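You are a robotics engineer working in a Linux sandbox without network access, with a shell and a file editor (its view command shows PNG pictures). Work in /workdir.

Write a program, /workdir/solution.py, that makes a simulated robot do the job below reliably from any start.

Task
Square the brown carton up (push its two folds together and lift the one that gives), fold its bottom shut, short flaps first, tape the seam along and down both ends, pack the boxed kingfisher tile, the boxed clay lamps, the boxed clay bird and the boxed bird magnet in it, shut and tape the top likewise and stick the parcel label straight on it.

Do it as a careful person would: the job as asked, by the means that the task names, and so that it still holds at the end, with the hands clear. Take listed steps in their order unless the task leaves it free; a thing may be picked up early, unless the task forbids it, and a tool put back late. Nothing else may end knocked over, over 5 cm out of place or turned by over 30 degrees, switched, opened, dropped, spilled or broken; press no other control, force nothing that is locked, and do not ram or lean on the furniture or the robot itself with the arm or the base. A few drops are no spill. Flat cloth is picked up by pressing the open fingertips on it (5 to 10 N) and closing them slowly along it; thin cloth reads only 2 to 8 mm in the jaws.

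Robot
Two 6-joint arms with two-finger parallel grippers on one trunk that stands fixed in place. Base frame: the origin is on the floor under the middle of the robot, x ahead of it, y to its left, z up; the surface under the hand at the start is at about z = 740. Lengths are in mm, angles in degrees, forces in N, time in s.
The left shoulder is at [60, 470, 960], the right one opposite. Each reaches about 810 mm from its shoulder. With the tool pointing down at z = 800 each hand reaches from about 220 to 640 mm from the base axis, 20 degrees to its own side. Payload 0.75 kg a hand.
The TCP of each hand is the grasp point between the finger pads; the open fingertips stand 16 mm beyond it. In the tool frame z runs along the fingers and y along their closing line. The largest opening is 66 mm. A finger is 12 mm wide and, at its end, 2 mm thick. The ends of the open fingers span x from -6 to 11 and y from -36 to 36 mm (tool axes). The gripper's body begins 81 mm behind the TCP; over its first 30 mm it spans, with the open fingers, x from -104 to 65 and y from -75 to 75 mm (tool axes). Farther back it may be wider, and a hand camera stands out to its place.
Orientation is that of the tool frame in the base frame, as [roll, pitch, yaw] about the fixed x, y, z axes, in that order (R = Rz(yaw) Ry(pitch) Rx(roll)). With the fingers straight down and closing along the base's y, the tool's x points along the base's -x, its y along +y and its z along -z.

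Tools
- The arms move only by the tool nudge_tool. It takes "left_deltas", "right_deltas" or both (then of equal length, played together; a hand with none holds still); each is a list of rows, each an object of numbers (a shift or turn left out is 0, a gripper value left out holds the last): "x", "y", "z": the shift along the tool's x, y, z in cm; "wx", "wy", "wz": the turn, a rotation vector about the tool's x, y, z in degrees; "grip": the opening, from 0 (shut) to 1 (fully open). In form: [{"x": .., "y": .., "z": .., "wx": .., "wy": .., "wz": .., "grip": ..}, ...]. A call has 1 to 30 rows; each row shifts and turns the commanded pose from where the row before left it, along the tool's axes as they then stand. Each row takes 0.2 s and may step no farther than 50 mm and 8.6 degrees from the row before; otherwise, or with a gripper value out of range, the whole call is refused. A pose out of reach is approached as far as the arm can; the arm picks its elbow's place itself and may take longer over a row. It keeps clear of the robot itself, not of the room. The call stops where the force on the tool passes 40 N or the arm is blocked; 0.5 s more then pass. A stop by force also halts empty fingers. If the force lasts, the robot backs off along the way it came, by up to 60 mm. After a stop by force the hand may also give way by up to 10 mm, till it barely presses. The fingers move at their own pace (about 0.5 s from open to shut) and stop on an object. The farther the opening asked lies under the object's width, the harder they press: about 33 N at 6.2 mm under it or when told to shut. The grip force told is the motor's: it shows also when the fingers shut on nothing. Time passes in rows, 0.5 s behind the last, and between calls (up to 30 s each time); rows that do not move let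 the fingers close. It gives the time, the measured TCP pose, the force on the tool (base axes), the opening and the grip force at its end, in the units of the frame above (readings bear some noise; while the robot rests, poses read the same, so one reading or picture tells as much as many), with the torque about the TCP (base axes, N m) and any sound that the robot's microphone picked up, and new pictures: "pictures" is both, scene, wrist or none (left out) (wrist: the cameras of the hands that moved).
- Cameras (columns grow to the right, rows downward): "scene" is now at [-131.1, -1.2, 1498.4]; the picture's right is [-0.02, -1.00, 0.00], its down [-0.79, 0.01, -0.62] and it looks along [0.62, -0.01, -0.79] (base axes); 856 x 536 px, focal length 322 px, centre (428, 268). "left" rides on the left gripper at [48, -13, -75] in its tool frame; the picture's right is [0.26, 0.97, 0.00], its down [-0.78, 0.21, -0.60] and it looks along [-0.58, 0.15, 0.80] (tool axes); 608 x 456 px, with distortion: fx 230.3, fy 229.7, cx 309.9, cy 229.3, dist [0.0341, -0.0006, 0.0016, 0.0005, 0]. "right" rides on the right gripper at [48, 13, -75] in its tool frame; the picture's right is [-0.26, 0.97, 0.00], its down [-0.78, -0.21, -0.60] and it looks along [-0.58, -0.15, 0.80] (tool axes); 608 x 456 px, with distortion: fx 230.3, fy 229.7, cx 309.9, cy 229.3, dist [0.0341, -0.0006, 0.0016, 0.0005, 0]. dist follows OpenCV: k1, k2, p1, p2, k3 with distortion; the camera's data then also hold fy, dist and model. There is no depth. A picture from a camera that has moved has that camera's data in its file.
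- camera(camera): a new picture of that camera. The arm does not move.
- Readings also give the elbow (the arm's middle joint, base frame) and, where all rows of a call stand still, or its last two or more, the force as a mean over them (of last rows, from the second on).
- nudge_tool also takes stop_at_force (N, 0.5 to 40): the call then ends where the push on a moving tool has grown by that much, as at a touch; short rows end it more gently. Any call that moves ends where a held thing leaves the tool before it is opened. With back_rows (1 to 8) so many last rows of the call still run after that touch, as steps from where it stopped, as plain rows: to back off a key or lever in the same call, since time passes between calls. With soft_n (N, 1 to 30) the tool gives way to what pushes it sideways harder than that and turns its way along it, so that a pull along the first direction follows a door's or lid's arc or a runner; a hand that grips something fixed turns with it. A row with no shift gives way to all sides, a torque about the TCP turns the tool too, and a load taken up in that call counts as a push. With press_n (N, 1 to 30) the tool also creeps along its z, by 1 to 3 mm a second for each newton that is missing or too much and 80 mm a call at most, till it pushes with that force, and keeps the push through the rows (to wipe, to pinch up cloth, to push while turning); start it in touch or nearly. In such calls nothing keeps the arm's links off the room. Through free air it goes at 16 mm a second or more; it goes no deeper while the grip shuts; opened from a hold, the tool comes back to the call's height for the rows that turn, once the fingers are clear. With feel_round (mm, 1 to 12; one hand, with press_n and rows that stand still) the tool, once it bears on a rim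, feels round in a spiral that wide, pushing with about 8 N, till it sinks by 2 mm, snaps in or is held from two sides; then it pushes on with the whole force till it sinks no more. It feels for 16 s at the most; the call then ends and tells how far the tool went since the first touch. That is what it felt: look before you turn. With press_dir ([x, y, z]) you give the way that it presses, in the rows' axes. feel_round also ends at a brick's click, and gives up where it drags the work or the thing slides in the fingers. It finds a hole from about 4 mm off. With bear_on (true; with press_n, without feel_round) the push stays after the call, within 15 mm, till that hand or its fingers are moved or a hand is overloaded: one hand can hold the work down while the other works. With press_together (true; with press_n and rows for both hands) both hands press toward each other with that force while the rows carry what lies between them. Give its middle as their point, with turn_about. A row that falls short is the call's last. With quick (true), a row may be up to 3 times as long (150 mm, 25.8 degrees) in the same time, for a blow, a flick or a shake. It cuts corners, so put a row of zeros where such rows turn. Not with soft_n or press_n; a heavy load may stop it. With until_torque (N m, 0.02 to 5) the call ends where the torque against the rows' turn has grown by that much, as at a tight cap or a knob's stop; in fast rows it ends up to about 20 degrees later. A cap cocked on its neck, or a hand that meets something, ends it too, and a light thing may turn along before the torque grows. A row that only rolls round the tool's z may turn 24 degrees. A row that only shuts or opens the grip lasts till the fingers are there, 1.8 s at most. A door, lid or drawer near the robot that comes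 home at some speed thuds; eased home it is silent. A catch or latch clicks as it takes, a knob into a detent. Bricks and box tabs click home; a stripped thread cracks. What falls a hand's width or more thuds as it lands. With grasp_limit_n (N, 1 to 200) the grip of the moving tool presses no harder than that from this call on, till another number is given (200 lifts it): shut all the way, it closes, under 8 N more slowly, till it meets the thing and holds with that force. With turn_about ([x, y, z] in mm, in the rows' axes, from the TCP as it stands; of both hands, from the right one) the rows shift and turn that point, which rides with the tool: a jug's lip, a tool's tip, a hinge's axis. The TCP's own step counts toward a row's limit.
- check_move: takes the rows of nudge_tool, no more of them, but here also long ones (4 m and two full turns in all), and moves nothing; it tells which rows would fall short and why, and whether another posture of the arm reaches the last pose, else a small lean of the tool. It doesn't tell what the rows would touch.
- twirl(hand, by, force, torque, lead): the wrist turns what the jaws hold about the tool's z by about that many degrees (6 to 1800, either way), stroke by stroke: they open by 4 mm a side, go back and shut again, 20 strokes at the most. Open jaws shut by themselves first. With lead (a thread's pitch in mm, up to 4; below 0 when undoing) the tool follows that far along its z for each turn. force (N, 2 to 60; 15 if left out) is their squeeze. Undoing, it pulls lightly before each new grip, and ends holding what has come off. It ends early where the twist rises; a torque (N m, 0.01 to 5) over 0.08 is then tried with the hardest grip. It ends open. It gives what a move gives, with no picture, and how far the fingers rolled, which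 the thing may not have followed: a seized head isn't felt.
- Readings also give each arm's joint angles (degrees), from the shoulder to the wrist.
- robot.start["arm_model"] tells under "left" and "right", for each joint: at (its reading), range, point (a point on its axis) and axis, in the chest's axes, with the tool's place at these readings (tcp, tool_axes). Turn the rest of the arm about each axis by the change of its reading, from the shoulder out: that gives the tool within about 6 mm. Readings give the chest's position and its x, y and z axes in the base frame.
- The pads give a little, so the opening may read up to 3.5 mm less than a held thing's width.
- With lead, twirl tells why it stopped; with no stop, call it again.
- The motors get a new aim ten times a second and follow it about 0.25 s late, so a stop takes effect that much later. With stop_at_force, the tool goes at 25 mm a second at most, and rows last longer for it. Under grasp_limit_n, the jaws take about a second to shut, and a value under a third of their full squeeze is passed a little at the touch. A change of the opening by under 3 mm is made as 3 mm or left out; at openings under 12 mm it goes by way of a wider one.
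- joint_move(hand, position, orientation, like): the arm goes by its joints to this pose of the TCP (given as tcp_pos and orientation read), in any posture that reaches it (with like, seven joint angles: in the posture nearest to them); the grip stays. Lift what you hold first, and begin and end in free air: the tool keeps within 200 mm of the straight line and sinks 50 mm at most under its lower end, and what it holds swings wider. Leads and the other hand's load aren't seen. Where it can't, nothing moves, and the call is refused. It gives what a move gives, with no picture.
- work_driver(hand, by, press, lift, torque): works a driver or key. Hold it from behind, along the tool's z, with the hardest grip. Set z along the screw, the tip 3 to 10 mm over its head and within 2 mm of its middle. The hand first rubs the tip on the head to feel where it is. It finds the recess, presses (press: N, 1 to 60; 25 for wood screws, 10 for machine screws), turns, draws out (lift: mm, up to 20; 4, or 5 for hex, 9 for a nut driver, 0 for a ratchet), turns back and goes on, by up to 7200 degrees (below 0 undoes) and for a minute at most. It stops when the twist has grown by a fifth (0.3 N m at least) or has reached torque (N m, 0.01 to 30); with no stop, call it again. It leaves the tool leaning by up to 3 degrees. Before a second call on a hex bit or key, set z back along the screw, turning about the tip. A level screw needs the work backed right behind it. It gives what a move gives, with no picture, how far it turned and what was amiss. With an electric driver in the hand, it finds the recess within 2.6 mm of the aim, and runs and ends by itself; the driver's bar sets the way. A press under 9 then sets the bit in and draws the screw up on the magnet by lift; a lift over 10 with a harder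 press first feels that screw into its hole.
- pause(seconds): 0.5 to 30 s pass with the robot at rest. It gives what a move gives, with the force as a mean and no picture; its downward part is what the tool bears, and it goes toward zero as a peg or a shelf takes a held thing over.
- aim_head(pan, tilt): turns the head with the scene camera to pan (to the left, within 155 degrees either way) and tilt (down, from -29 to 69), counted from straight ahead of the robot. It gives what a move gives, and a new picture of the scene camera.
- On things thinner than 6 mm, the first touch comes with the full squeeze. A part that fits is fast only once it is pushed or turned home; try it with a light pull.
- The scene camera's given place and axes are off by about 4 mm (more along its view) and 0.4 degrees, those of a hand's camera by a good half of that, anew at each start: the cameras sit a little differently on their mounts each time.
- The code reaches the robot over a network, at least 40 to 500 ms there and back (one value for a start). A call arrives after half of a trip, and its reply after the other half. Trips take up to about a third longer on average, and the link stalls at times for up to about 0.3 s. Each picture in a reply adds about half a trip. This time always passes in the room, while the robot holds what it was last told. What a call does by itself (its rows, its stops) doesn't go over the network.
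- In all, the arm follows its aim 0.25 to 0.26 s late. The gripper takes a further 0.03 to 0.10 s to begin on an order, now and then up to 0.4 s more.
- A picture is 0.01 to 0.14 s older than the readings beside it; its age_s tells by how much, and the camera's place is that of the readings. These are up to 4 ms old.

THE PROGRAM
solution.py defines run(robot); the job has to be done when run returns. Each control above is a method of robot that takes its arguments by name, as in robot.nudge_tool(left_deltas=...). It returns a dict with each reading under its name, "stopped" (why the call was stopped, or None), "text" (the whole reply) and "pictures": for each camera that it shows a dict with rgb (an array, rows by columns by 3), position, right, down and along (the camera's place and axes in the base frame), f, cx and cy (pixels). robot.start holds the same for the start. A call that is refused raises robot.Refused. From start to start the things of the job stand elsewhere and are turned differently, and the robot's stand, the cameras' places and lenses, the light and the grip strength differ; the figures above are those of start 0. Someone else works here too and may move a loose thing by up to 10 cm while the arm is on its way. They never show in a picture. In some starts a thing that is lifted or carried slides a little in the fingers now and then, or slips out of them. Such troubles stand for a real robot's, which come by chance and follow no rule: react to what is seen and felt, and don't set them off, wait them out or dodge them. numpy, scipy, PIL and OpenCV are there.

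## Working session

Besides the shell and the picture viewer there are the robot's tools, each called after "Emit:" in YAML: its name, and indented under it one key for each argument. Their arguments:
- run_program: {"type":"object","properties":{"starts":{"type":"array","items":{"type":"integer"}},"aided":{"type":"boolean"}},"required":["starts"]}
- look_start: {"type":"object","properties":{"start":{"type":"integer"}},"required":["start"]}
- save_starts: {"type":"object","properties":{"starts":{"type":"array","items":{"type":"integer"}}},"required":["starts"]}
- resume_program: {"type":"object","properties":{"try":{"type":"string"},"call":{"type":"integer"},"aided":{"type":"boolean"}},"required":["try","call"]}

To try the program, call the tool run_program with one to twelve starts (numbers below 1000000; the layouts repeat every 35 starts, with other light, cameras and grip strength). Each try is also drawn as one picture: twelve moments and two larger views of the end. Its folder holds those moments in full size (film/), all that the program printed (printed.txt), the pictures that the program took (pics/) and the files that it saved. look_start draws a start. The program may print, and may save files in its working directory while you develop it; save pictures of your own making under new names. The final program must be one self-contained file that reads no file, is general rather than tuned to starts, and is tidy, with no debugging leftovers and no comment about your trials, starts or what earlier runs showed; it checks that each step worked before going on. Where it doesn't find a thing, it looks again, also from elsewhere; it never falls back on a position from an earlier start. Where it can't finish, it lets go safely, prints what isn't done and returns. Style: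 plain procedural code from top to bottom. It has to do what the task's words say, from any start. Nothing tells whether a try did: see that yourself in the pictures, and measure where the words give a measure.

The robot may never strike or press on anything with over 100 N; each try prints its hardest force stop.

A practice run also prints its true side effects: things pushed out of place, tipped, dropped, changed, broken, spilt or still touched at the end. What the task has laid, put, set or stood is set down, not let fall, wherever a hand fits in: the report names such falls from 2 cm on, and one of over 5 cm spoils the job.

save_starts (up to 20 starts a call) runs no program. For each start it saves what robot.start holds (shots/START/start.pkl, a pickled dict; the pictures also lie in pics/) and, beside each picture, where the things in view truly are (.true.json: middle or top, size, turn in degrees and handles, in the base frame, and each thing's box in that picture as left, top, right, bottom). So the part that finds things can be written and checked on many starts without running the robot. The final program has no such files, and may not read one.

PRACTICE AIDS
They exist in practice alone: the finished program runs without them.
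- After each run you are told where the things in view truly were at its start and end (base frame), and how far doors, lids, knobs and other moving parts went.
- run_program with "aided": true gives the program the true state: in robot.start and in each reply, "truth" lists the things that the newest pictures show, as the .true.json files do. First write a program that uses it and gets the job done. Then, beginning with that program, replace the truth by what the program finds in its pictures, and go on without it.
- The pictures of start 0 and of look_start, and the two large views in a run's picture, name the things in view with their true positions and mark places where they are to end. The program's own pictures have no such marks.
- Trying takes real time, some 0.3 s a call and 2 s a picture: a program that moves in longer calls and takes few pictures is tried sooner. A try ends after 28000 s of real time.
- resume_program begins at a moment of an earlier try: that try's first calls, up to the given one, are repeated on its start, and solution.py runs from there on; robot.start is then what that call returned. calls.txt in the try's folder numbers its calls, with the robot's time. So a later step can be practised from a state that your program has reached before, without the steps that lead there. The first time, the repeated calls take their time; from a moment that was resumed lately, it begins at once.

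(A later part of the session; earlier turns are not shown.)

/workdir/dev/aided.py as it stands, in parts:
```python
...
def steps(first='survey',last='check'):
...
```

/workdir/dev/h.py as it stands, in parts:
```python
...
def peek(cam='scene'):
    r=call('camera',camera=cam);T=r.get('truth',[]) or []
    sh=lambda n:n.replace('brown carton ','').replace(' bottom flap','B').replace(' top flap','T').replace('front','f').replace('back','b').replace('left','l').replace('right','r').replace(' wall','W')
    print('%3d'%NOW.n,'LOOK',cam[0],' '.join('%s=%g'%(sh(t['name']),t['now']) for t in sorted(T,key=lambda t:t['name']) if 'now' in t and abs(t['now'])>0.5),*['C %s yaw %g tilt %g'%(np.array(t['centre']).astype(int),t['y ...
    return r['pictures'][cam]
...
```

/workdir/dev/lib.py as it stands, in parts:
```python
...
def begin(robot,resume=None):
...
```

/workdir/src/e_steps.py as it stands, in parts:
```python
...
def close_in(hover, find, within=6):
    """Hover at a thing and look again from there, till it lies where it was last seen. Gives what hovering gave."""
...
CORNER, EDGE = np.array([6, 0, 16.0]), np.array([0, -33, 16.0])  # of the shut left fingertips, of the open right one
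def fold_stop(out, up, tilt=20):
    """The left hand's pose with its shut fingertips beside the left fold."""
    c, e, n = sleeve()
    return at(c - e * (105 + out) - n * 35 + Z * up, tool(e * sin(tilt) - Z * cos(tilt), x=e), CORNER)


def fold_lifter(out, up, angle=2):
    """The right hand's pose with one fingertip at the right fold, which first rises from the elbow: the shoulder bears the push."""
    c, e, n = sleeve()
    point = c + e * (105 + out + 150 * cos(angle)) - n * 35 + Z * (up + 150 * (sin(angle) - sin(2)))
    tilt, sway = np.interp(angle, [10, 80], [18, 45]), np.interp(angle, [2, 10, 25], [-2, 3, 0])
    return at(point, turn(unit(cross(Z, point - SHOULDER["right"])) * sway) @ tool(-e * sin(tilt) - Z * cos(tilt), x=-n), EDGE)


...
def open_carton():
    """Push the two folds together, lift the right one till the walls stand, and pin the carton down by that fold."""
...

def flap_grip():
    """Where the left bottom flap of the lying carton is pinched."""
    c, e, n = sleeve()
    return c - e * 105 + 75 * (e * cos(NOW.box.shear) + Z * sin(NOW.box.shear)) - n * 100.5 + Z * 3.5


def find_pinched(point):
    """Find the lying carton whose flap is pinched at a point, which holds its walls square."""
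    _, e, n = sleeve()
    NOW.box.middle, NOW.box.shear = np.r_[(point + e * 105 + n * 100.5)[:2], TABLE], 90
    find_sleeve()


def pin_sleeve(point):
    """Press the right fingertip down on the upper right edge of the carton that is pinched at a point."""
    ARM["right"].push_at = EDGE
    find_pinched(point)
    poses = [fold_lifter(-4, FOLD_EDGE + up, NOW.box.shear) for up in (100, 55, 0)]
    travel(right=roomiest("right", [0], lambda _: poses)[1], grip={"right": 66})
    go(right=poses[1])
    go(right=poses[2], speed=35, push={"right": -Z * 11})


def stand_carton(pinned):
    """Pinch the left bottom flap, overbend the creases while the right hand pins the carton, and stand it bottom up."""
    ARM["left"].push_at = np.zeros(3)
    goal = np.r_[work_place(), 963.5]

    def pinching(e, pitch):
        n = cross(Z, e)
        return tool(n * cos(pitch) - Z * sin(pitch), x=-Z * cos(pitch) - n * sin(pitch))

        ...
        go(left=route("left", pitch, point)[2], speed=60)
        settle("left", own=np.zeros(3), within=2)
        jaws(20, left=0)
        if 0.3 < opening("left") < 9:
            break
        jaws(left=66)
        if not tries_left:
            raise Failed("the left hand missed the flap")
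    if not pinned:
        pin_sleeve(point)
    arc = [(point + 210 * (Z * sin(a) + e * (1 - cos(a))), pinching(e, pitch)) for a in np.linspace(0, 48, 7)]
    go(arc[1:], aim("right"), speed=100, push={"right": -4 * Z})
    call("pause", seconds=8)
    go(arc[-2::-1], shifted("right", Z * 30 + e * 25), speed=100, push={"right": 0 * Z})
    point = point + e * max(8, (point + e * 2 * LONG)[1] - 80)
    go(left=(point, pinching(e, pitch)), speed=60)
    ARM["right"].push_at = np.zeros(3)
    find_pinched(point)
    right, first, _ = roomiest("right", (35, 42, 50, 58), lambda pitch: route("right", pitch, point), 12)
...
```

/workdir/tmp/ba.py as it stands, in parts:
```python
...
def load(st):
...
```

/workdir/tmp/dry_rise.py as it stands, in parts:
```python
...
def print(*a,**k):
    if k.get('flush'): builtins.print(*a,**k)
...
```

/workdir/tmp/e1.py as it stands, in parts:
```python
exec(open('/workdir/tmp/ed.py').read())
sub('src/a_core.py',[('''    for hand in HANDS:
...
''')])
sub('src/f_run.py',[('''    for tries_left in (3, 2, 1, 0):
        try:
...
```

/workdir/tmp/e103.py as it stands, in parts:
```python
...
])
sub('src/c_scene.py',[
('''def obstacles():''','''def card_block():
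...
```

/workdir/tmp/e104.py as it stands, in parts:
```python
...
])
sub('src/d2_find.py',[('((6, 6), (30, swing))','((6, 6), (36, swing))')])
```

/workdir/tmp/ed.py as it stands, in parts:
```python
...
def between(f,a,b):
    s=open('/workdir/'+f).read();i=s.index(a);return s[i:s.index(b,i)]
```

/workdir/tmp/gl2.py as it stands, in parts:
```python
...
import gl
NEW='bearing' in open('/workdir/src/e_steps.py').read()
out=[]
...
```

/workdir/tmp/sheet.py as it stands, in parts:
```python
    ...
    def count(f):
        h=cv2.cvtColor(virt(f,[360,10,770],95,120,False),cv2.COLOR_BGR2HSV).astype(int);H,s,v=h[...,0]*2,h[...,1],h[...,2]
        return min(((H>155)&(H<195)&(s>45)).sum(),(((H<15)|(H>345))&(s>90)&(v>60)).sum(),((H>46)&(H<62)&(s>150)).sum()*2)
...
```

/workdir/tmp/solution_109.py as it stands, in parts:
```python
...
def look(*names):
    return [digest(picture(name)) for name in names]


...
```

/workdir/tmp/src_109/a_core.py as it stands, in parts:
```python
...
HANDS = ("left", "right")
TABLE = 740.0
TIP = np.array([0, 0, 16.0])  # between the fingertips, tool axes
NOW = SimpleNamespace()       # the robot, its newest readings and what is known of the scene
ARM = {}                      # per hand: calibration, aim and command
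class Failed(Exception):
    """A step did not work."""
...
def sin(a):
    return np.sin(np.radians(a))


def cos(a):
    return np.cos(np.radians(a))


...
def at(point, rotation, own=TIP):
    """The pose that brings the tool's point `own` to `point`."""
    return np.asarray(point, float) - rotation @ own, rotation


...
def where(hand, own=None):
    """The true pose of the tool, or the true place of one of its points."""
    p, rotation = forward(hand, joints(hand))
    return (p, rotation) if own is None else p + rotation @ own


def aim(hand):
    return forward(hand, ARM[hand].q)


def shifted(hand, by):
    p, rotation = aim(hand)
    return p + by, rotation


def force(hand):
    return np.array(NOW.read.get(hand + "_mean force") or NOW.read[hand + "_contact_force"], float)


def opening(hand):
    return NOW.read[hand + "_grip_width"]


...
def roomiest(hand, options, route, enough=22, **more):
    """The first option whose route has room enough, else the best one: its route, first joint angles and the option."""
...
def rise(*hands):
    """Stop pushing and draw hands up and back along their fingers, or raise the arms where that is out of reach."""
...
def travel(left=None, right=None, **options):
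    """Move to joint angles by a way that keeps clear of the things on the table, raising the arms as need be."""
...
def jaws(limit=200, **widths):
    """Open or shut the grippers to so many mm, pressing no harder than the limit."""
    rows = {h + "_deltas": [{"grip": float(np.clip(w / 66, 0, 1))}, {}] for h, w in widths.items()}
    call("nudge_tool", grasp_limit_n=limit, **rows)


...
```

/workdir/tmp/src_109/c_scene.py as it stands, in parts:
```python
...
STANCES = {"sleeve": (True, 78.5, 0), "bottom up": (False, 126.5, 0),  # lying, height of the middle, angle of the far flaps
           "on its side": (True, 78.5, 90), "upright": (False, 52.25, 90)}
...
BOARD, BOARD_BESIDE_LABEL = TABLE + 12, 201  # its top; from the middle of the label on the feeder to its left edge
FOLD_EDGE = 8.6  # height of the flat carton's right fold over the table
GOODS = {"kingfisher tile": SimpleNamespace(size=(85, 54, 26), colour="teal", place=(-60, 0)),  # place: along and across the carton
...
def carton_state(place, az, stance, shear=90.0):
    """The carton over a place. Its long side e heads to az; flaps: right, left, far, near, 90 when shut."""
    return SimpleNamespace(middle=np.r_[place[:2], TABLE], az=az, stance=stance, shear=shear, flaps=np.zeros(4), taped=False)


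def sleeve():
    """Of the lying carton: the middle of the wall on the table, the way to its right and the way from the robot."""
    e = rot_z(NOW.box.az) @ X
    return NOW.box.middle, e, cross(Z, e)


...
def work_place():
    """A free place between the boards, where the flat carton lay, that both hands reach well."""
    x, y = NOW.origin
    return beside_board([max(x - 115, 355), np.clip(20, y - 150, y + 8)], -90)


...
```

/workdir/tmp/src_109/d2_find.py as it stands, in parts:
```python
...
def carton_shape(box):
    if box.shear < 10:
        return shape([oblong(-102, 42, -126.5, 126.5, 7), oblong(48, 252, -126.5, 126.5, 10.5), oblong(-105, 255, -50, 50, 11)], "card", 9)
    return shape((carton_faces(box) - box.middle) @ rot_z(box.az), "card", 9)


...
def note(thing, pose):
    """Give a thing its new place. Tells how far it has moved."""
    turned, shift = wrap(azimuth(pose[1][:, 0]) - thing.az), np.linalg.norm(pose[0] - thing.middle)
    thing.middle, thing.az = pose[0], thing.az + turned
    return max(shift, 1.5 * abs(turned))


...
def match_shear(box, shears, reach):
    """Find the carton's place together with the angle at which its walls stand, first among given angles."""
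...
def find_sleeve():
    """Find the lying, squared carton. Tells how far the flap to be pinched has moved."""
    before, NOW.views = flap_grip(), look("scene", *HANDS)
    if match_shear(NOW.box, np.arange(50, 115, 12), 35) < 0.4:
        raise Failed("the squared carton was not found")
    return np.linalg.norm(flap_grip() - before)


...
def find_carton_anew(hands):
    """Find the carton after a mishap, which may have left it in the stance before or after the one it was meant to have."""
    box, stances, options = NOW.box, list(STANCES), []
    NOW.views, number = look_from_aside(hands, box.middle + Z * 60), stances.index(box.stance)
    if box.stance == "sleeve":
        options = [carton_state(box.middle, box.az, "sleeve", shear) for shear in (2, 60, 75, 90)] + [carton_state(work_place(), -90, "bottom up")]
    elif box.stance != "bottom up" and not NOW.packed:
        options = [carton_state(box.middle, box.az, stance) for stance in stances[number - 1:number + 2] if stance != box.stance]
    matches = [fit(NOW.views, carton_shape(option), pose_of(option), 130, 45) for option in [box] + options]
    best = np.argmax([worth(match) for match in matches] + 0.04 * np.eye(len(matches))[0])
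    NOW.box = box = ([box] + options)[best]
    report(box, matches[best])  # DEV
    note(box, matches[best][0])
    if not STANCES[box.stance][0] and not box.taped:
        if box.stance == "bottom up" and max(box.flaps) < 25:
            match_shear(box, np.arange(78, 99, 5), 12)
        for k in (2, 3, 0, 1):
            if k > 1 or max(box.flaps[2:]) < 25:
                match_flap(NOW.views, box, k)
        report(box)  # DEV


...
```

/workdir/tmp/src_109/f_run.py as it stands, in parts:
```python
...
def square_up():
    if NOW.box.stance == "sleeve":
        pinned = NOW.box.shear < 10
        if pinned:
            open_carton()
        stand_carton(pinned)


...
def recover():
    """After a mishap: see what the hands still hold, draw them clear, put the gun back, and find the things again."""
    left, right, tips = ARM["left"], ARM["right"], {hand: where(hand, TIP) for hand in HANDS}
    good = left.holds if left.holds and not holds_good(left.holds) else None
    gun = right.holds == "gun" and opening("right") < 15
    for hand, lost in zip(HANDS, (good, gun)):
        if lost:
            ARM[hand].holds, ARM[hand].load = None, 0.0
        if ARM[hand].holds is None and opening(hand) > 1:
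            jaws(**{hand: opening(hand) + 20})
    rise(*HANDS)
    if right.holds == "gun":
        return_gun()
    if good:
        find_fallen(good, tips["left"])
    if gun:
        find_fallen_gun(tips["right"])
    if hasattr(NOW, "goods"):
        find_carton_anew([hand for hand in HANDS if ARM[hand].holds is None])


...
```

```bash
cd /workdir && cat tmp/ed.py && grep -n "def rise" -A22 src/a_core.py | cut -c1-170 && cat > tmp/e111.py <<'E'
def sub(f,a,b):
    s=open('/workdir/src/'+f).read();assert s.count(a)==1,(a,s.count(a));open('/workdir/src/'+f,'w').write(s.replace(a,b))
sub('d2_find.py','''    """Find the lying, squared carton. Tells how far the flap to be pinched has moved."""
    before, NOW.views = flap_grip(), look("scene", *HANDS)
    if match_shear(NOW.box, np.arange(50, 115, 12), 35) < 0.4:
        raise Failed("the squared carton was not found")''','''    """Find the lying, opened carton. Tells how far the flap to be pinched has moved."""
    before, NOW.views = flap_grip(), look("scene", *HANDS)
    if match_shear(NOW.box, max(NOW.box.shear - 30, 12) + np.arange(0, 43, 6), 35) < 0.4:
        raise Failed("the opened carton was not found")''')
sub('d2_find.py','''        options = [carton_state(box.middle, box.az, "sleeve", shear) for shear in (2, 60, 75, 90)] + [carton_state(work_place(), -90, "bottom up")]
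''','''        options = [carton_state(box.middle, box.az, "sleeve", shear) for shear in (2, 20, 34, 48, 62, 76, 90)]
        options.append(carton_state(work_place(), -90, "bottom up"))
''')
sub('d2_find.py','''    note(box, matches[best][0])
    if not STANCES''','''    note(box, matches[best][0])
    if box.stance == "sleeve" and box.shear >= FLAT:
        match_shear(box, np.arange(12, 103, 6), 45)
    if not STANCES''')
sub('d2_find.py','    if box.shear < 10:','    if box.shear < FLAT:')
sub('c_scene.py','FOLD_EDGE = 8.6','FLAT = 9  # the carton counts as flat while its walls stand at a smaller angle\nFOLD_EDGE = 8.6')
sub('f_run.py','''        pinned = NOW.box.shear < 10
        if pinned:
            open_carton()
''','''        pinned = NOW.box.shear < FLAT
        if pinned:
            open_carton()
        elif NOW.box.shear < 68:
            open_again()
''')
sub('e_steps.py','''def flap_grip():''','''def open_again():
    """Raise the walls of a carton that has sunk back half way, with the right jaws astride its upper fold."""
    def astride(out, up, angle):
        place, rotation = fold_lifter(out + np.interp(angle, [70, 90], [-6, 3]), up - 10, angle)
        return at(place + rotation @ EDGE, fold_lifter(0, 0, 20)[1], EDGE)

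    def hover():
        high, low = [(fold_stop(8, up), astride(12, up, NOW.box.shear)) for up in (120, 60)]
        travel(*[roomiest(hand, [0], lambda _: [a, b])[1] for hand, a, b in zip(HANDS, high, low)], grip={"left": 0, "right": 66})
        go(*low)

    close_in(hover, find_sleeve)
    ARM["left"].push_at, ARM["right"].push_at, e = CORNER, EDGE, sleeve()[1]
    go(fold_stop(8, 2), astride(12, 4, NOW.box.shear), speed=40, push={"left": -4 * Z})
    for angle in np.linspace(NOW.box.shear, 85, 6):
        push = np.interp(angle, [15, 35, 65, 85], [14, 8, 5, 9])
        go(fold_stop(0.5, 2, np.interp(angle, [45, 70], [20, 28])), astride(0, 0, angle), speed=40,
           push={"left": e * push - 5 * Z, "right": -(e * cos(angle) + Z * sin(angle)) * push})
    go(fold_stop(14, 16, 28), astride(0, 0, 89), push={"left": 0 * Z, "right": -e * 1.5 - Z * 9}, speed=30)
    go(left=[fold_stop(30, 48, 28), fold_stop(60, 158, 28)], speed=100)
    NOW.box.shear = 90


def flap_grip():''')
sub('e_steps.py','''    ARM["right"].push_at = EDGE
    find_pinched(point)
''','''    go(right=shifted("right", Z * 40), speed=50, push={"right": 0 * Z})
    ARM["right"].push_at = EDGE
    find_pinched(point)
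''')
E
python tmp/e111.py && grep -n "FLAT\b" src/*.py && cat > solution.py <<'E'
exec(open('/workdir/dev/aided.py').read())
def run(robot):
    begin(robot,('110_start1056',101));find_carton_anew(HANDS)
    global go
    _go=go
    def go(*a,**k):
        r=_go(*a,**k)
        if sys._getframe(1).f_code.co_name in('open_again','pin_sleeve','stand_carton'):
            print('L%d'%sys._getframe(1).f_lineno,'Fl',force('left').round(),'Fr',force('right').round(),end=' ');peek()
        return r
    steps('stand','stand')
E
```

```text
def sub(f,pairs):
    f='/workdir/'+f;s=open(f).read()
    for a,b in pairs:
        assert s.count(a)==1,(f,a,s.count(a))
        s=s.replace(a,b)
    open(f,'w').write(s)
def between(f,a,b):
    s=open('/workdir/'+f).read();i=s.index(a);return s[i:s.index(b,i)]
414:def rise(*hands):
415-    """Stop pushing and draw hands up and back along their fingers, or raise the arms where that is out of reach."""
416-    for hand in hands:
417-        ARM[hand].push, by = np.zeros(3), 160 if ARM[hand].holds == "gun" else 80
418-        try:
419-            go(**{hand: shifted(hand, (Z - aim(hand)[1][:, 2] / 2) * by)}, speed=80)
420-        except Failed:
421-            play({hand: list(np.linspace(ARM[hand].q, np.maximum(ARM[hand].q - np.eye(6)[1] * by / 7, JOINT_LOW), 7))})
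422-
423-
424-def travel(left=None, right=None, **options):
425-    """Move to joint angles by a way that keeps clear of the things on the table, raising the arms as need be."""
426-    goals, blocks = by_hand(left, right), obstacles()
427-    start = {hand: ARM[hand].q for hand in HANDS}
428-    end = {**start, **goals}
429-    needed = np.minimum(20, np.minimum(clearances(start, blocks), clearances(end, blocks)) - 2)
430-
431-    def aside(postures, up, out):
432-        return {h: np.maximum(q - [out, up, 0, 0, 0, 0], JOINT_LOW + 5) if h in goals else q for h, q in postures.items()}
433-
434-    best = (-np.inf, None)
435-    detours = [(0, 0), (12, 0), (0, 14), (12, 14), (25, 0), (25, 25), (40, 15)]
436-    for first, last in sorted(((a, b) for a in detours for b in detours), key=lambda pair: np.sum(pair)):
src/c_scene.py:13:FLAT = 9  # the carton counts as flat while its walls stand at a smaller angle
src/d2_find.py:37:    if box.shear < FLAT:
src/d2_find.py:264:    if box.stance == "sleeve" and box.shear >= FLAT:
src/f_run.py:7:        pinned = NOW.box.shear < FLAT
```

Emit:
resume_program:
  try: "110_start1056"
  call: 101
  aided: true

```text
start 1056: the program ran to its end; ended at 518 s after 167 calls; force stops 1, the hardest at 40 N; side effects: sh carton is still touched; picture: runs/111_start1056/film.png
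truly, at the start (base frame, mm): brown carton middle [427.0, -9.0, 742.0], turned -101.0 degrees; boxed kingfisher tile middle [517.0, 422.0, 765.0], turned 169.0 degrees; brown carton inside top [383.0, -1.0, 818.0], turned -101.0 degrees; boxed clay lamps middle [443.0, 202.0, 767.0], turned -110.0 degrees; boxed clay bird middle [303.0, 224.0, 770.0], turned 126.0 degrees; boxed bird magnet middle [530.0, 298.0, 763.0], turned 32.0 degrees; parcel label middle [422.0, -487.0, 827.0], turned -99.0 degrees; brown carton back bottom flap middle [310.0, -139.0, 751.0], turned to 0.0 degrees (shut 90.0, open 0.0); brown carton back wall middle [398.0, -156.0, 751.0], turned to 178.0 degrees (shut 90.0, open 0.0); brown carton front bottom flap middle [340.0, 8.0, 742.0], turned to 0.0 degrees (shut 90.0, open 0.0); brown carton left bottom flap middle [350.0, 37.0, 748.0], turned to 0.0 degrees (shut 90.0, open 0.0); brown carton back top flap middle [485.0, -174.0, 751.0], turned to 0.0 degrees (shut 90.0, open 0.0); brown carton left wall middle [433.0, 20.0, 748.0], turned to 2.0 degrees (shut 90.0, open 0.0); brown carton front top flap middle [514.0, -27.0, 742.0], turned to 0.0 degrees (shut 90.0, open 0.0); brown carton left top flap middle [516.0, 3.0, 748.0], turned to 0.0 degrees (shut 90.0, open 0.0); blue tape gun middle [436.0, -355.0, 781.0], turned -9.0 degrees
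truly, at the end (base frame, mm): brown carton middle [483.0, 172.0, 756.0], turned -128.0 degrees; boxed kingfisher tile middle [524.0, 452.0, 765.0], turned 166.0 degrees; brown carton inside top [443.0, 191.0, 833.0], turned -128.0 degrees; boxed clay lamps middle [498.0, 369.0, 767.0], turned -126.0 degrees; boxed clay bird middle [305.0, 260.0, 770.0], turned 125.0 degrees; boxed bird magnet middle [561.0, 351.0, 763.0], turned 9.0 degrees; parcel label middle [422.0, -487.0, 827.0], turned -99.0 degrees; brown carton back wall middle [401.0, 65.0, 826.0], turned to 146.5 degrees (shut 90.0, open 0.0); brown carton back bottom flap middle [331.0, 120.0, 828.0], turned to 0.2 degrees (shut 90.0, open 0.0); brown carton left wall middle [507.0, 201.0, 806.0], turned to 33.5 degrees (shut 90.0, open 0.0); order ware board middle [446.0, 331.0, 746.0], turned -97.0 degrees; brown carton left bottom flap middle [440.0, 253.0, 808.0], turned to 0.3 degrees (shut 90.0, open 0.0); brown carton right wall middle [377.0, 36.0, 776.0], turned to 33.5 degrees (shut 90.0, open 0.0); brown carton right bottom flap middle [310.0, 88.0, 778.0], turned to -0.0 degrees (shut 90.0, open 0.0); brown carton front bottom flap middle [413.0, 227.0, 759.0], turned to 1.6 degrees (shut 90.0, open 0.0); brown carton left top flap middle [574.0, 149.0, 804.0], turned to 0.0 degrees (shut 90.0, open 0.0)
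truly, parts that move: brown carton back bottom flap turns from 90 (shut) to 0 (open) degrees: 0 at the start, -0.1 to 0.2 on the way, 0.2 at the end; brown carton back wall turns from 90 (shut) to 0 (open) degrees: 178 at the start, 89.2 to 178 on the way, 146.5 at the end; brown carton front bottom flap turns from 90 (shut) to 0 (open) degrees: 0 at the start, 0 to 3.9 on the way, 1.6 at the end; brown carton left bottom flap turns from 90 (shut) to 0 (open) degrees: 0 at the start, -2.2 to 2.8 on the way, 0.3 at the end; brown carton back top flap turns from 90 (shut) to 0 (open) degrees: 0 at the start, 0 to 0.1 on the way, 0.1 at the end; brown carton left wall turns from 90 (shut) to 0 (open) degrees: 2 at the start, 2 to 90.8 on the way, 33.5 at the end; brown carton front top flap turns from 90 (shut) to 0 (open) degrees: 0 at the start, 0 to 1.3 on the way, 1.3 at the end; brown carton left top flap turns from 90 (shut) to 0 (open) degrees: 0 at the start, 0 to 0 on the way, 0 at the end
=139.8 fB=1.3 lB=-0.8 lW=40.2 rW=40.2
L187 Fl [12.  9.  7.] Fr [-15. -22.  14.] 189 LOOK s bW=139.6 fB=1.6 lW=40.4 rW=40.4
L187 Fl [ 4.  9. 13.] Fr [-13. -18.  15.] 191 LOOK s bW=128.1 fB=1.9 lW=51.9 rW=51.9
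L187 Fl [ 3.  9. 14.] Fr [ -9. -13.  14.] 193 LOOK s bW=117.6 fB=1.4 lW=62.4 rW=62.4
L187 Fl [ 2.  9. 15.] Fr [ -8. -10.  13.] 195 LOOK s bW=107.8 fB=1.4 lW=72.2 rW=72.2 C [437 138 753] yaw -131 tilt 6
L187 Fl [ 3. 10. 14.] Fr [-7. -8. 13.] 197 LOOK s bW=99.2 fB=1.4 lW=80.8 rW=80.8 C [437 138 753] yaw -131 tilt 6
L187 Fl [ 4. 12. 15.] Fr [-6. -8. 14.] 199 LOOK s bW=91.4 fB=1.4 lW=88.6 rW=88.6 C [437 137 754] yaw -131 tilt 7
L189 Fl [-1.  0. -3.] Fr [-5. -7. 14.] 201 LOOK s bW=89.4 fB=3.2 lW=90.6 rW=90.6 C [437 139 750] yaw -130 tilt 5
L190 Fl [-0. -0. -2.] Fr [-5. -6. 14.] 203 LOOK s bW=89.3 lW=90.7 rW=90.7 C [437 139 750] yaw -130 tilt 5

206 MISHAP a pose is out of reach [('stand_carton', 244)]
L184 Fl [-9.  4. 18.] Fr [-0. -0.  3.] 221 LOOK s bW=141.9 fB=1.3 lW=38.1 rW=38.1
L187 Fl [11. 10.  8.] Fr [-14. -21.  12.] 223 LOOK s bW=140.4 fB=3.9 lB=-1.2 lW=39.6 rW=39.6
L187 Fl [ 3.  7. 11.] Fr [-6. -8.  3.] 225 LOOK s bW=127.4 fB=3.3 lB=-1.1 lW=52.6 rW=52.6
L187 Fl [ 2.  7. 11.] Fr [-5. -8.  2.] 227 LOOK s bW=118.2 fB=2.7 lB=-1.1 lW=61.8 rW=61.8
L187 Fl [ 2.  6. 13.] Fr [-5. -8.  2.] 229 LOOK s bW=108.1 fB=2.5 lW=71.9 rW=71.9 C [460 163 754] yaw -128 tilt 6
L187 Fl [ 2.  7. 13.] Fr [-6. -9.  4.] 231 LOOK s bW=99.5 fB=2.6 lW=80.5 rW=80.5 C [460 163 754] yaw -128 tilt 6
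L187 Fl [ 5.  8. 13.] Fr [ -6. -10.   6.] 233 LOOK s bW=90.8 fB=3 lW=89.2 rW=89.2 C [460 163 754] yaw -128 tilt 7

233 MISHAP a pose is out of reach [('open_again', 189)]
L184 Fl [-10.   4.  15.] Fr [0. 1. 2.] 258 LOOK s bW=143.3 fB=1.1 lB=0.9 lW=36.7 rW=36.7 C [488 185 758] yaw -128 tilt 8
L187 Fl [6. 3. 4.] Fr [-4. -6.  1.] 260 LOOK s bW=146.6 fB=1.6 lW=33.4 rW=33.4 C [484 174 760] yaw -128 tilt 9
L187 Fl [-3.  1.  6.] Fr [-4. -6.  0.] 262 LOOK s bW=146.6 fB=1.6 lW=33.4 rW=33.4 C [484 174 759] yaw -128 tilt 9
L187 Fl [-6. -1. 13.] Fr [-4. -8. -1.] 264 LOOK s bW=146.6 fB=1.6 lW=33.4 rW=33.4 C [484 174 757] yaw -128 tilt 8
L187 Fl [-7. -2. 14.] Fr [-5. -9. -1.] 266 LOOK s bW=146.6 fB=1.6 lW=33.4 rW=33.4 C [484 174 756] yaw -128 tilt 7

266 MISHAP a pose is out of reach [('open_again', 187)]
FAILED in stand call 267 OutOfReach('a pose is out of reach') [('square_up', 11), ('open_again', 187), ('go', 7), ('go', 304)]
268 LOOK s bW=146.5 fB=1.6 lW=33.5 rW=33.5 C [483 172 756] yaw -128 tilt 7
```

```bash
cd /workdir && head -42 runs/111_start1056/printed.txt | cut -c1-170; cut -c1-140 runs/111_start1056/log.txt | head -40
```

```text
L184 Fl [-10.   1.  34.] Fr [-3. -8.  9.] 112 LOOK s bW=141.3 lB=1.5 lW=38.7 rW=38.7 C [445  41 742] yaw -102 tilt 0
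L187 Fl [-6. 14. 20.] Fr [-10. -24.  12.] 114 LOOK s bW=144.5 lB=1.5 lW=35.6 rW=35.6 C [452  50 742] yaw -102 tilt 0
L187 Fl [-5. 14. 27.] Fr [-10. -23.  12.] 116 LOOK s bW=136.8 lB=1.5 lW=43.2 rW=43.2 C [453  51 742] yaw -102 tilt 0
L187 Fl [-6. 17. 31.] Fr [-10. -22.  17.] 118 LOOK s bW=125.5 lB=1.5 lW=54.5 rW=54.5 C [454  50 742] yaw -102 tilt 0
L187 Fl [-4. 15. 25.] Fr [ -5. -15.  17.] 120 LOOK s bW=113.1 lB=1.5 lW=66.9 rW=66.9 C [455  46 742] yaw -103 tilt 0
L187 Fl [-0. 16. 25.] Fr [ -5. -13.  17.] 122 LOOK s bW=103.8 lB=1.5 lW=76.3 rW=76.3 C [455  44 742] yaw -103 tilt 0
L187 Fl [-1. 14. 22.] Fr [-3. -9. 17.] 124 LOOK s bW=95.2 lB=1.5 lW=84.8 rW=84.8 C [454  40 742] yaw -103 tilt 0
L189 Fl [ 5. -5.  0.] Fr [-2. -6. 15.] 126 LOOK s bW=90.4 fB=1.4 lB=1.5 lW=89.6 rW=89.6 C [452  41 743] yaw -102 tilt 1
L190 Fl [ 0. -0. -3.] Fr [-2. -5. 15.] 128 LOOK s bW=90.3 lB=1.5 lW=89.7 rW=89.7 C [452  41 743] yaw -102 tilt 1
L249 Fl [-2.  2.  2.] Fr [ 0. -2. 17.] 139 LOOK s bW=89.8 fB=1.5 lB=1.5 lW=90.2 rW=90.2 C [452  42 743] yaw -102 tilt 2
L209 Fl [-1.  2.  2.] Fr [ 0.  0. -3.] 142 LOOK s bW=98.5 fB=1.4 lB=1.5 lW=81.5 rW=81.5 C [451  41 755] yaw -103 tilt 7

145 MISHAP the opened carton was not found [('pin_sleeve', 211), ('find_pinched', 204)]
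L184 Fl [-9. -2. 24.] Fr [-0.  0.  3.] 161 LOOK s bW=143.5 fB=1.3 lB=-1.1 lW=36.5 rW=36.5 C [413 114 750] yaw -127 tilt 4
L187 Fl [11.  7. 14.] Fr [-16. -23.  12.] 163 LOOK s bW=147.5 fB=2.4 lB=-1.1 lW=32.5 rW=32.5 C [418 119 749] yaw -127 tilt 4
L187 Fl [ 6.  8. 17.] Fr [-16. -24.  16.] 165 LOOK s bW=138.1 fB=2.5 lB=-1.1 lW=41.9 rW=41.9 C [419 120 749] yaw -128 tilt 4
L187 Fl [ 1. 10. 22.] Fr [-11. -16.  15.] 167 LOOK s bW=123.7 fB=2.6 lB=-1.1 lW=56.4 rW=56.4 C [419 120 749] yaw -128 tilt 4
L187 Fl [ 2. 10. 22.] Fr [ -8. -12.  13.] 169 LOOK s bW=112.5 fB=2.6 lB=-1.1 lW=67.5 rW=67.5 C [419 120 749] yaw -128 tilt 4
170 STOPPED stopped in row 3 (left hand): the force on the tool passed its limit at 40 N (the readings are from after the stop); the commanded pose is now the mea

170 MISHAP a move was stopped: stopped in row 3 (left hand): the force on the tool passed its limit at 40 N (the readings are from after the stop); the commanded pose is 
L184 Fl [-10.   4.  17.] Fr [0. 1. 2.] 187 LOOK s bW=139.8 fB=1.3 lB=-0.8 lW=40.2 rW=40.2
L187 Fl [12.  9.  7.] Fr [-15. -22.  14.] 189 LOOK s bW=139.6 fB=1.6 lW=40.4 rW=40.4
L187 Fl [ 4.  9. 13.] Fr [-13. -18.  15.] 191 LOOK s bW=128.1 fB=1.9 lW=51.9 rW=51.9
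L187 Fl [ 3.  9. 14.] Fr [ -9. -13.  14.] 193 LOOK s bW=117.6 fB=1.4 lW=62.4 rW=62.4
L187 Fl [ 2.  9. 15.] Fr [ -8. -10.  13.] 195 LOOK s bW=107.8 fB=1.4 lW=72.2 rW=72.2 C [437 138 753] yaw -131 tilt 6
L187 Fl [ 3. 10. 14.] Fr [-7. -8. 13.] 197 LOOK s bW=99.2 fB=1.4 lW=80.8 rW=80.8 C [437 138 753] yaw -131 tilt 6
L187 Fl [ 4. 12. 15.] Fr [-6. -8. 14.] 199 LOOK s bW=91.4 fB=1.4 lW=88.6 rW=88.6 C [437 137 754] yaw -131 tilt 7
L189 Fl [-1.  0. -3.] Fr [-5. -7. 14.] 201 LOOK s bW=89.4 fB=3.2 lW=90.6 rW=90.6 C [437 139 750] yaw -130 tilt 5
L190 Fl [-0. -0. -2.] Fr [-5. -6. 14.] 203 LOOK s bW=89.3 lW=90.7 rW=90.7 C [437 139 750] yaw -130 tilt 5

206 MISHAP a pose is out of reach [('stand_carton', 244)]
L184 Fl [-9.  4. 18.] Fr [-0. -0.  3.] 221 LOOK s bW=141.9 fB=1.3 lW=38.1 rW=38.1
L187 Fl [11. 10.  8.] Fr [-14. -21.  12.] 223 LOOK s bW=140.4 fB=3.9 lB=-1.2 lW=39.6 rW=39.6
L187 Fl [ 3.  7. 11.] Fr [-6. -8.  3.] 225 LOOK s bW=127.4 fB=3.3 lB=-1.1 lW=52.6 rW=52.6
L187 Fl [ 2.  7. 11.] Fr [-5. -8.  2.] 227 LOOK s bW=118.2 fB=2.7 lB=-1.1 lW=61.8 rW=61.8
L187 Fl [ 2.  6. 13.] Fr [-5. -8.  2.] 229 LOOK s bW=108.1 fB=2.5 lW=71.9 rW=71.9 C [460 163 754] yaw -128 tilt 6
L187 Fl [ 2.  7. 13.] Fr [-6. -9.  4.] 231 LOOK s bW=99.5 fB=2.6 lW=80.5 rW=80.5 C [460 163 754] yaw -128 tilt 6
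L187 Fl [ 5.  8. 13.] Fr [ -6. -10.   6.] 233 LOOK s bW=90.8 fB=3 lW=89.2 rW=89.2 C [460 163 754] yaw -128 tilt 7

233 MISHAP a pose is out of reach [('open_again', 189)]
L184 Fl [-10.   4.  15.] Fr [0. 1. 2.] 258 LOOK s bW=143.3 fB=1.1 lB=0.9 lW=36.7 rW=36.7 C [488 185 758] yaw -128 tilt 8
105 find_carton_anew sleeve sh34 w 0.47 (0.23) at [452  33] -102 moved [17  9] -0 carton err [ 7.6 -6.3] 0.2 tilt 0
105 find_carton_anew sleeve sh40 w 0.66 (0.42) at [444  38] -102 moved [-8  5] -0 carton err [-0.8 -1.4] -0.3 tilt 0
110 find_sleeve sleeve sh42 w 0.58 (0.35) at [439  38] -102 moved [-4  0] 1 carton err [-5.2 -1.4] 0.2 tilt 0
131 find_sleeve sleeve sh90 w 0.49 (0.27) at [451  37] -102 moved [12 -1] -0 carton err [-0.4 -4.7] -0.1 tilt 1
137 find_sleeve sleeve sh90 w 0.51 (0.32) at [443  35] -102 moved [-8 -2] 0 carton err [-8.3 -6.5] -0.1 tilt 2
145 find_sleeve sleeve sh82 w 0.38 (0.19) at [487  42] -104 moved [43  7] -2 carton err [36.1  1.3] -1.5 tilt 7
145 MISHAP the opened carton was not found
154 find_carton_anew sleeve sh34 w 0.56 (0.32) at [419 110] -128 moved [-68  69] -23 carton err [ 7.1 -3.1] -0.8 tilt 3
154 find_carton_anew sleeve sh36 w 0.57 (0.33) at [415 108] -128 moved [-4 -3] -0 carton err [ 3.3 -5.8] -1.1 tilt 3
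159 find_sleeve sleeve sh36 w 0.58 (0.35) at [415 108] -128 moved [0 0] 0 carton err [ 3.7 -5.8] -0.8 tilt 3
170 MISHAP a move was stopped: stopped in row 3 (left hand): the force on the tool passed its limit at 40 N (the readings are from after the
180 find_carton_anew sleeve sh36 w 0.50 (0.27) at [440 128] -131 moved [25 20] -3 carton err [10.5 -2.8] -1.2 tilt 4
180 find_carton_anew sleeve sh40 w 0.57 (0.34) at [432 121] -132 moved [-8 -7] -1 carton err [ 2.9 -9.4] -2.0 tilt 4
185 find_sleeve sleeve sh39 w 0.56 (0.33) at [435 124] -132 moved [2 3] 0 carton err [ 5.3 -6.2] -1.8 tilt 4
206 find_sleeve sleeve sh87 w 0.50 (0.26) at [438 133] -130 moved [3 9] 1 carton err [ 1.4 -5.5] -0.3 tilt 5
206 MISHAP a pose is out of reach
214 find_carton_anew sleeve sh34 w 0.45 (0.21) at [468 156] -130 moved [30 23] 0 carton err [14.6 -2.3] -1.1 tilt 5
214 find_carton_anew sleeve sh40 w 0.55 (0.32) at [457 146] -131 moved [-11 -10] -0 carton err [  3.4 -12.4] -1.5 tilt 5
219 find_sleeve sleeve sh37 w 0.51 (0.28) at [463 150] -130 moved [6 4] 1 carton err [ 9.1 -8.1] -0.9 tilt 5
233 MISHAP a pose is out of reach
241 find_carton_anew sleeve sh37 w 0.51 (0.27) at [491 169] -130 moved [28 19] 0 carton err [  5.1 -14.4] -1.6 tilt 5
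241 find_carton_anew sleeve sh37 w 0.51 (0.27) at [490 169] -130 moved [0 0] -0 carton err [  4.8 -14.4] -1.8 tilt 5
246 find_sleeve sleeve sh37 w 0.46 (0.23) at [489 176] -128 moved [-2  7] 2 carton err [ 3.2 -7.2] 0.2 tilt 5
251 find_sleeve sleeve sh36 w 0.47 (0.24) at [494 179] -129 moved [6 2] -2 carton err [ 8.9 -4.9] -1.4 tilt 5
256 find_sleeve sleeve sh36 w 0.48 (0.25) at [494 177] -130 moved [ 0 -2] -1 carton err [ 8.9 -6.7] -2.2 tilt 5
266 MISHAP a pose is out of reach
```

View /workdir/runs/111_start1056/film.png

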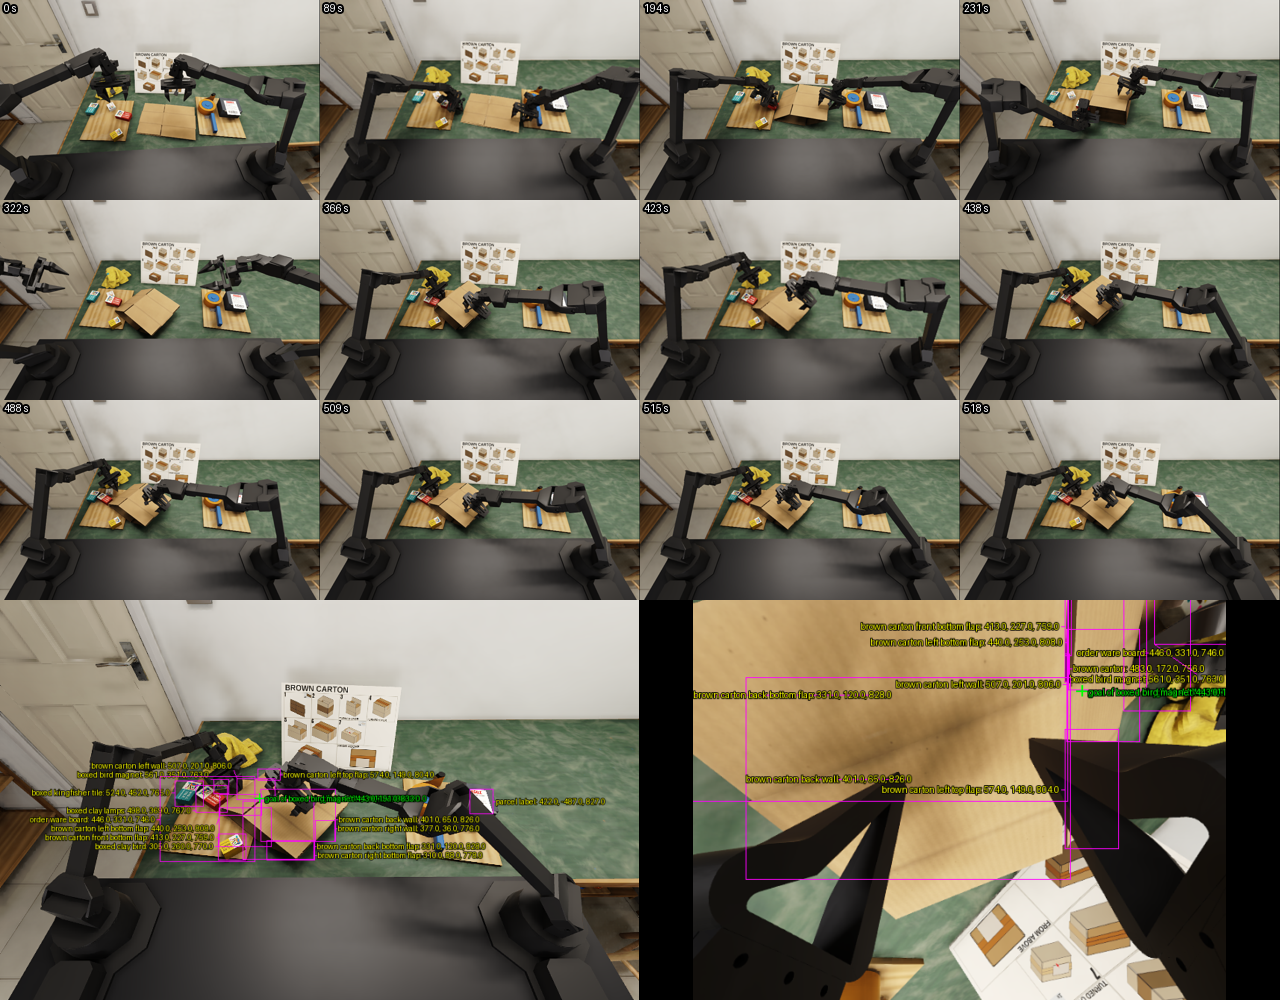

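```bash
cd /workdir && cp tmp/solution_109.py solution.py && cat > tmp/s111.py <<'E'
exec(open('/workdir/dev/h.py').read())
f=open('/workdir/runs/111_start1056/states.pkl','rb');S={}
try:
    while True: d=pickle.load(f);S[d[0]]=d
except EOFError: pass
for n in (111,113,117,138,141,146,147,148,149,150,151):
    if n in S:
        NOW.__dict__.update(S[n][1]);ARM.update(S[n][2]);print(n,where('left',TIP),opening('left'),force('left'),where('right',TIP),opening('right'))
E
python tmp/s111.py; grep -n "def jaws" -A14 src/a_core.py; grep -n "def go(" -A34 src/a_core.py | cut -c1-160
```

```text
111 [435.9 141.8 774.7] 0.0 [-9.7  1.  34.2] [ 365.4 -144.5  841.9] 66.0
113 [431.4 150.5 750.2] 0.0 [-6.4 14.2 19.7] [ 369.2 -138.5  834.3] 66.1
117 [435.  155.7 753.4] 0.0 [-5.7 16.6 31.1] [ 379.5 -105.3  870. ] 66.0
138 [380.2 156.9 809.2] 65.9 [-1.7  2.4  1.9] [392.7 -29.4 900.4] 64.6
141 [381.9 158.  809.1] 2.5 [-0.8  2.1  1.9] [387.9 -31.  925. ] 65.6
146 [382. 157. 809.] 2.5 [-2.6  2.1  4.7] [388.1 -30.9 926.3] 65.6
147 [382.  156.9 808.5] 22.6 [-0.8  0.9  2. ] [387.8 -31.1 926. ] 65.8
148 [382.1 157.  808.3] 22.6 [-0.4  0.5  1.4] [387.7 -31.1 925.9] 65.8
149 [347.1 166.1 907.3] 22.6 [ 1.2 -2.7 -2.8] [387.3 -31.5 925.8] 65.6
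150 [346.9 166.2 907.7] 22.6 [ 0.9 -2.8 -3.2] [ 385.4  -44.8 1041.7] 65.6
151 [ 337.3  331.7 1080.3] 66.0 [ 2.9 -0.7  0.8] [ 334.9 -243.8 1080.6] 65.6
470:def jaws(limit=200, **widths):
471-    """Open or shut the grippers to so many mm, pressing no harder than the limit."""
472-    rows = {h + "_deltas": [{"grip": float(np.clip(w / 66, 0, 1))}, {}] for h, w in widths.items()}
473-    call("nudge_tool", grasp_limit_n=limit, **rows)
474-
475-
476-def anchor(hand, q):
477-    """Send the arm to joint angles by an absolute command, so that the command is known exactly."""
478-    arm = ARM[hand]
479-    arm.way = np.where(np.abs(q - arm.q) > 0.3, np.sign(q - arm.q), arm.way)
480-    arm.q, arm.trim, arm.push, arm.adrift = q, np.zeros(6), np.zeros(3), False
481-    asked = command_for(hand, q, arm.way, arm.push)
482-    arm.command = forward(hand, asked)
483-    angles = Rotation.from_matrix(arm.command[1]).as_euler("xyz", degrees=True)
484-    call("joint_move", hand=hand, position=arm.command[0].tolist(), orientation=angles.tolist(), like=np.insert(asked, 2, 0).tolist())
300:def go(left=None, right=None, speed=150, spin=35, **options):
301-    """Move along straight lines through a pose or a list of poses for each hand."""
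302-    paths = trace(by_hand(left, right), speed, spin)
303-    if paths is None:
304-        raise OutOfReach("a pose is out of reach")
305-    if not play(paths, **options):
306-        raise Failed("a move was stopped: " + NOW.stop)
307-
308-
309-def both(routes, first, last=None, **options):
310-    """Move both hands to one pose of their routes, or along a stretch of them."""
311-    go(*[routes[hand][first] if last is None else routes[hand][first:last] for hand in HANDS], **options)
312-
313-
314-def posture(hand, pose):
315-    """The joint angles for a pose, with the forearm rolled least; None if out of reach."""
316-    return min((q for q in inverse(hand, pose) if margin(q) > 2), key=lambda q: abs(q[3]), default=None)
317-
318-
319-def hand_clearance(pose, width, points):
320-    """How clear a gripper, with its fingers, cameras and wrist, stays of points."""
321-    parts = [([-5, 0, -95.5], [30, 75, 14.5]), ([-85, 0, -122], [25, 22, 23]), ([52, 0, -87], [13, 28, 13])]
322-    parts += [([0, 0, -175], [45 * cos(a), 45 * sin(a), 65]) for a in (20, 45, 70)]
323-    for near, far in ((0, 8), (8, 18), (18, 30), (30, 44), (44, 61), (61, 97)):
324-        back = (near + far) / 2
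325-        thick = min(2 + 0.38 * back, 25)
326-        parts += [([0, side * (width + thick) / 2, 16 - back], [min(6 + 0.29 * back, 27), thick / 2, (far - near) / 2]) for side in (-1, 1)]
327-    middles, halves = np.array(parts).transpose(1, 0, 2)
328-    local = (points - pose[0]) @ pose[1]
329-    local = local[np.linalg.norm(local + Z * 100, axis=1) < 180]
330-    return outside(local[:, None], (middles, np.eye(3), halves)).min(initial=40)
331-
332-
333-def room(hand, poses, clear_of=np.zeros((0, 3))):
334-    """What is left to joint limits, a straight wrist, the platform and given points on the way through poses; and the first joint angles."""
```

```bash
cd /workdir && cat > tmp/e112.py <<'E'
exec(open('/workdir/tmp/ed.py').read())
sub('src/e_steps.py',[(between('src/e_steps.py','def pin_sleeve(point):','def stand_carton'),''),
('def stand_carton(pinned):','def stand_carton(astride):'),
('''    if not pinned:
        pin_sleeve(point)
''','''    if astride:  # the lower right fingertip steps up onto the fold
        go(right=[fold_lifter(10, 45, 89), fold_lifter(-2, 60, 89)], speed=70, push={"right": 0 * Z})
        go(right=fold_lifter(-2, FOLD_EDGE, 89), speed=35, push={"right": -Z * 11})
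'''),
(between('src/e_steps.py','def open_again():','def flap_grip'),'''def open_again():
    """Raise the walls of a carton that has sunk back part of the way, with the right jaws astride its upper fold."""
    def at_folds(out, up, angle):
        place, rotation = fold_lifter(out + np.interp(angle, [70, 90], [-6, 3]), up - 10, angle)
        return (fold_stop(out + np.interp(angle, [85, 90], [0, 14]), up + 3, np.interp(angle, [45, 70], [20, 28])),
                at(place + rotation @ EDGE, fold_lifter(0, 0, 20)[1], EDGE))

    def hover():
        high, low = at_folds(10, 120, NOW.box.shear), at_folds(10, 60, NOW.box.shear)
        travel(*[roomiest(hand, [0], lambda _: [a, b])[1] for hand, a, b in zip(HANDS, high, low)], grip={"left": 0, "right": 66})
        go(*low)

    close_in(hover, find_sleeve)
    ARM["left"].push_at, ARM["right"].push_at, e = CORNER, EDGE, sleeve()[1]
    go(*at_folds(10, 2, NOW.box.shear), speed=40, push={"left": -4 * Z})
    for angle in np.linspace(min(NOW.box.shear, 85), 85, 6):
        push = np.interp(angle, [15, 35, 65, 85], [14, 8, 5, 8])
        go(*at_folds(0, 0, angle), speed=40, push={"left": e * push - 4 * Z, "right": -(e * cos(angle) + Z * sin(angle)) * push})
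    go(fold_stop(14, 16, 28), at_folds(0, 0, 89)[1], push={"left": 0 * Z, "right": -e * 1.5 - Z * 8}, speed=30)
    go(left=[fold_stop(30, 48, 28), fold_stop(60, 158, 28)], speed=100)
    NOW.box.shear = 90


''')])
sub('src/f_run.py',[('''        pinned = NOW.box.shear < FLAT
        if pinned:
            open_carton()
        elif NOW.box.shear < 68:
            open_again()
        stand_carton(pinned)
''','''        half_open = NOW.box.shear >= FLAT
        if half_open:
            open_again()
        else:
            open_carton()
        stand_carton(astride=half_open)
'''),
('''            jaws(**{hand: opening(hand) + 20})
    rise(*HANDS)
''','''            jaws(**{hand: opening(hand) + 20})
        if hasattr(NOW, "goods") and NOW.box.stance == "sleeve" and tips[hand][2] < TABLE + 110 and aim(hand)[1][0, 2] > 0.45:
            go(**{hand: shifted(hand, Z * 45 - sleeve()[2] * 50)}, speed=80, push={hand: 0 * Z})  # out of the lying carton's mouth
    rise(*HANDS)
''')])
E
python tmp/e112.py && cat > solution.py <<'E'
exec(open('/workdir/dev/aided.py').read())
def run(robot):
    begin(robot,('110_start1056',101));find_carton_anew(HANDS)
    global go
    _go=go;once=[1]
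    def go(*a,**k):
        f=sys._getframe(1)
        if f.f_code.co_name=='stand_carton' and 0.3<opening('left')<9 and once:
            once.pop();raise Failed('forced')
        r=_go(*a,**k)
        if f.f_code.co_name=='stand_carton':
            print('L%d'%f.f_lineno,'Fl',force('left').round(),'Fr',force('right').round(),end=' ');peek()
        return r
    steps('stand','foldB')
E
```

```text
(no output)
```

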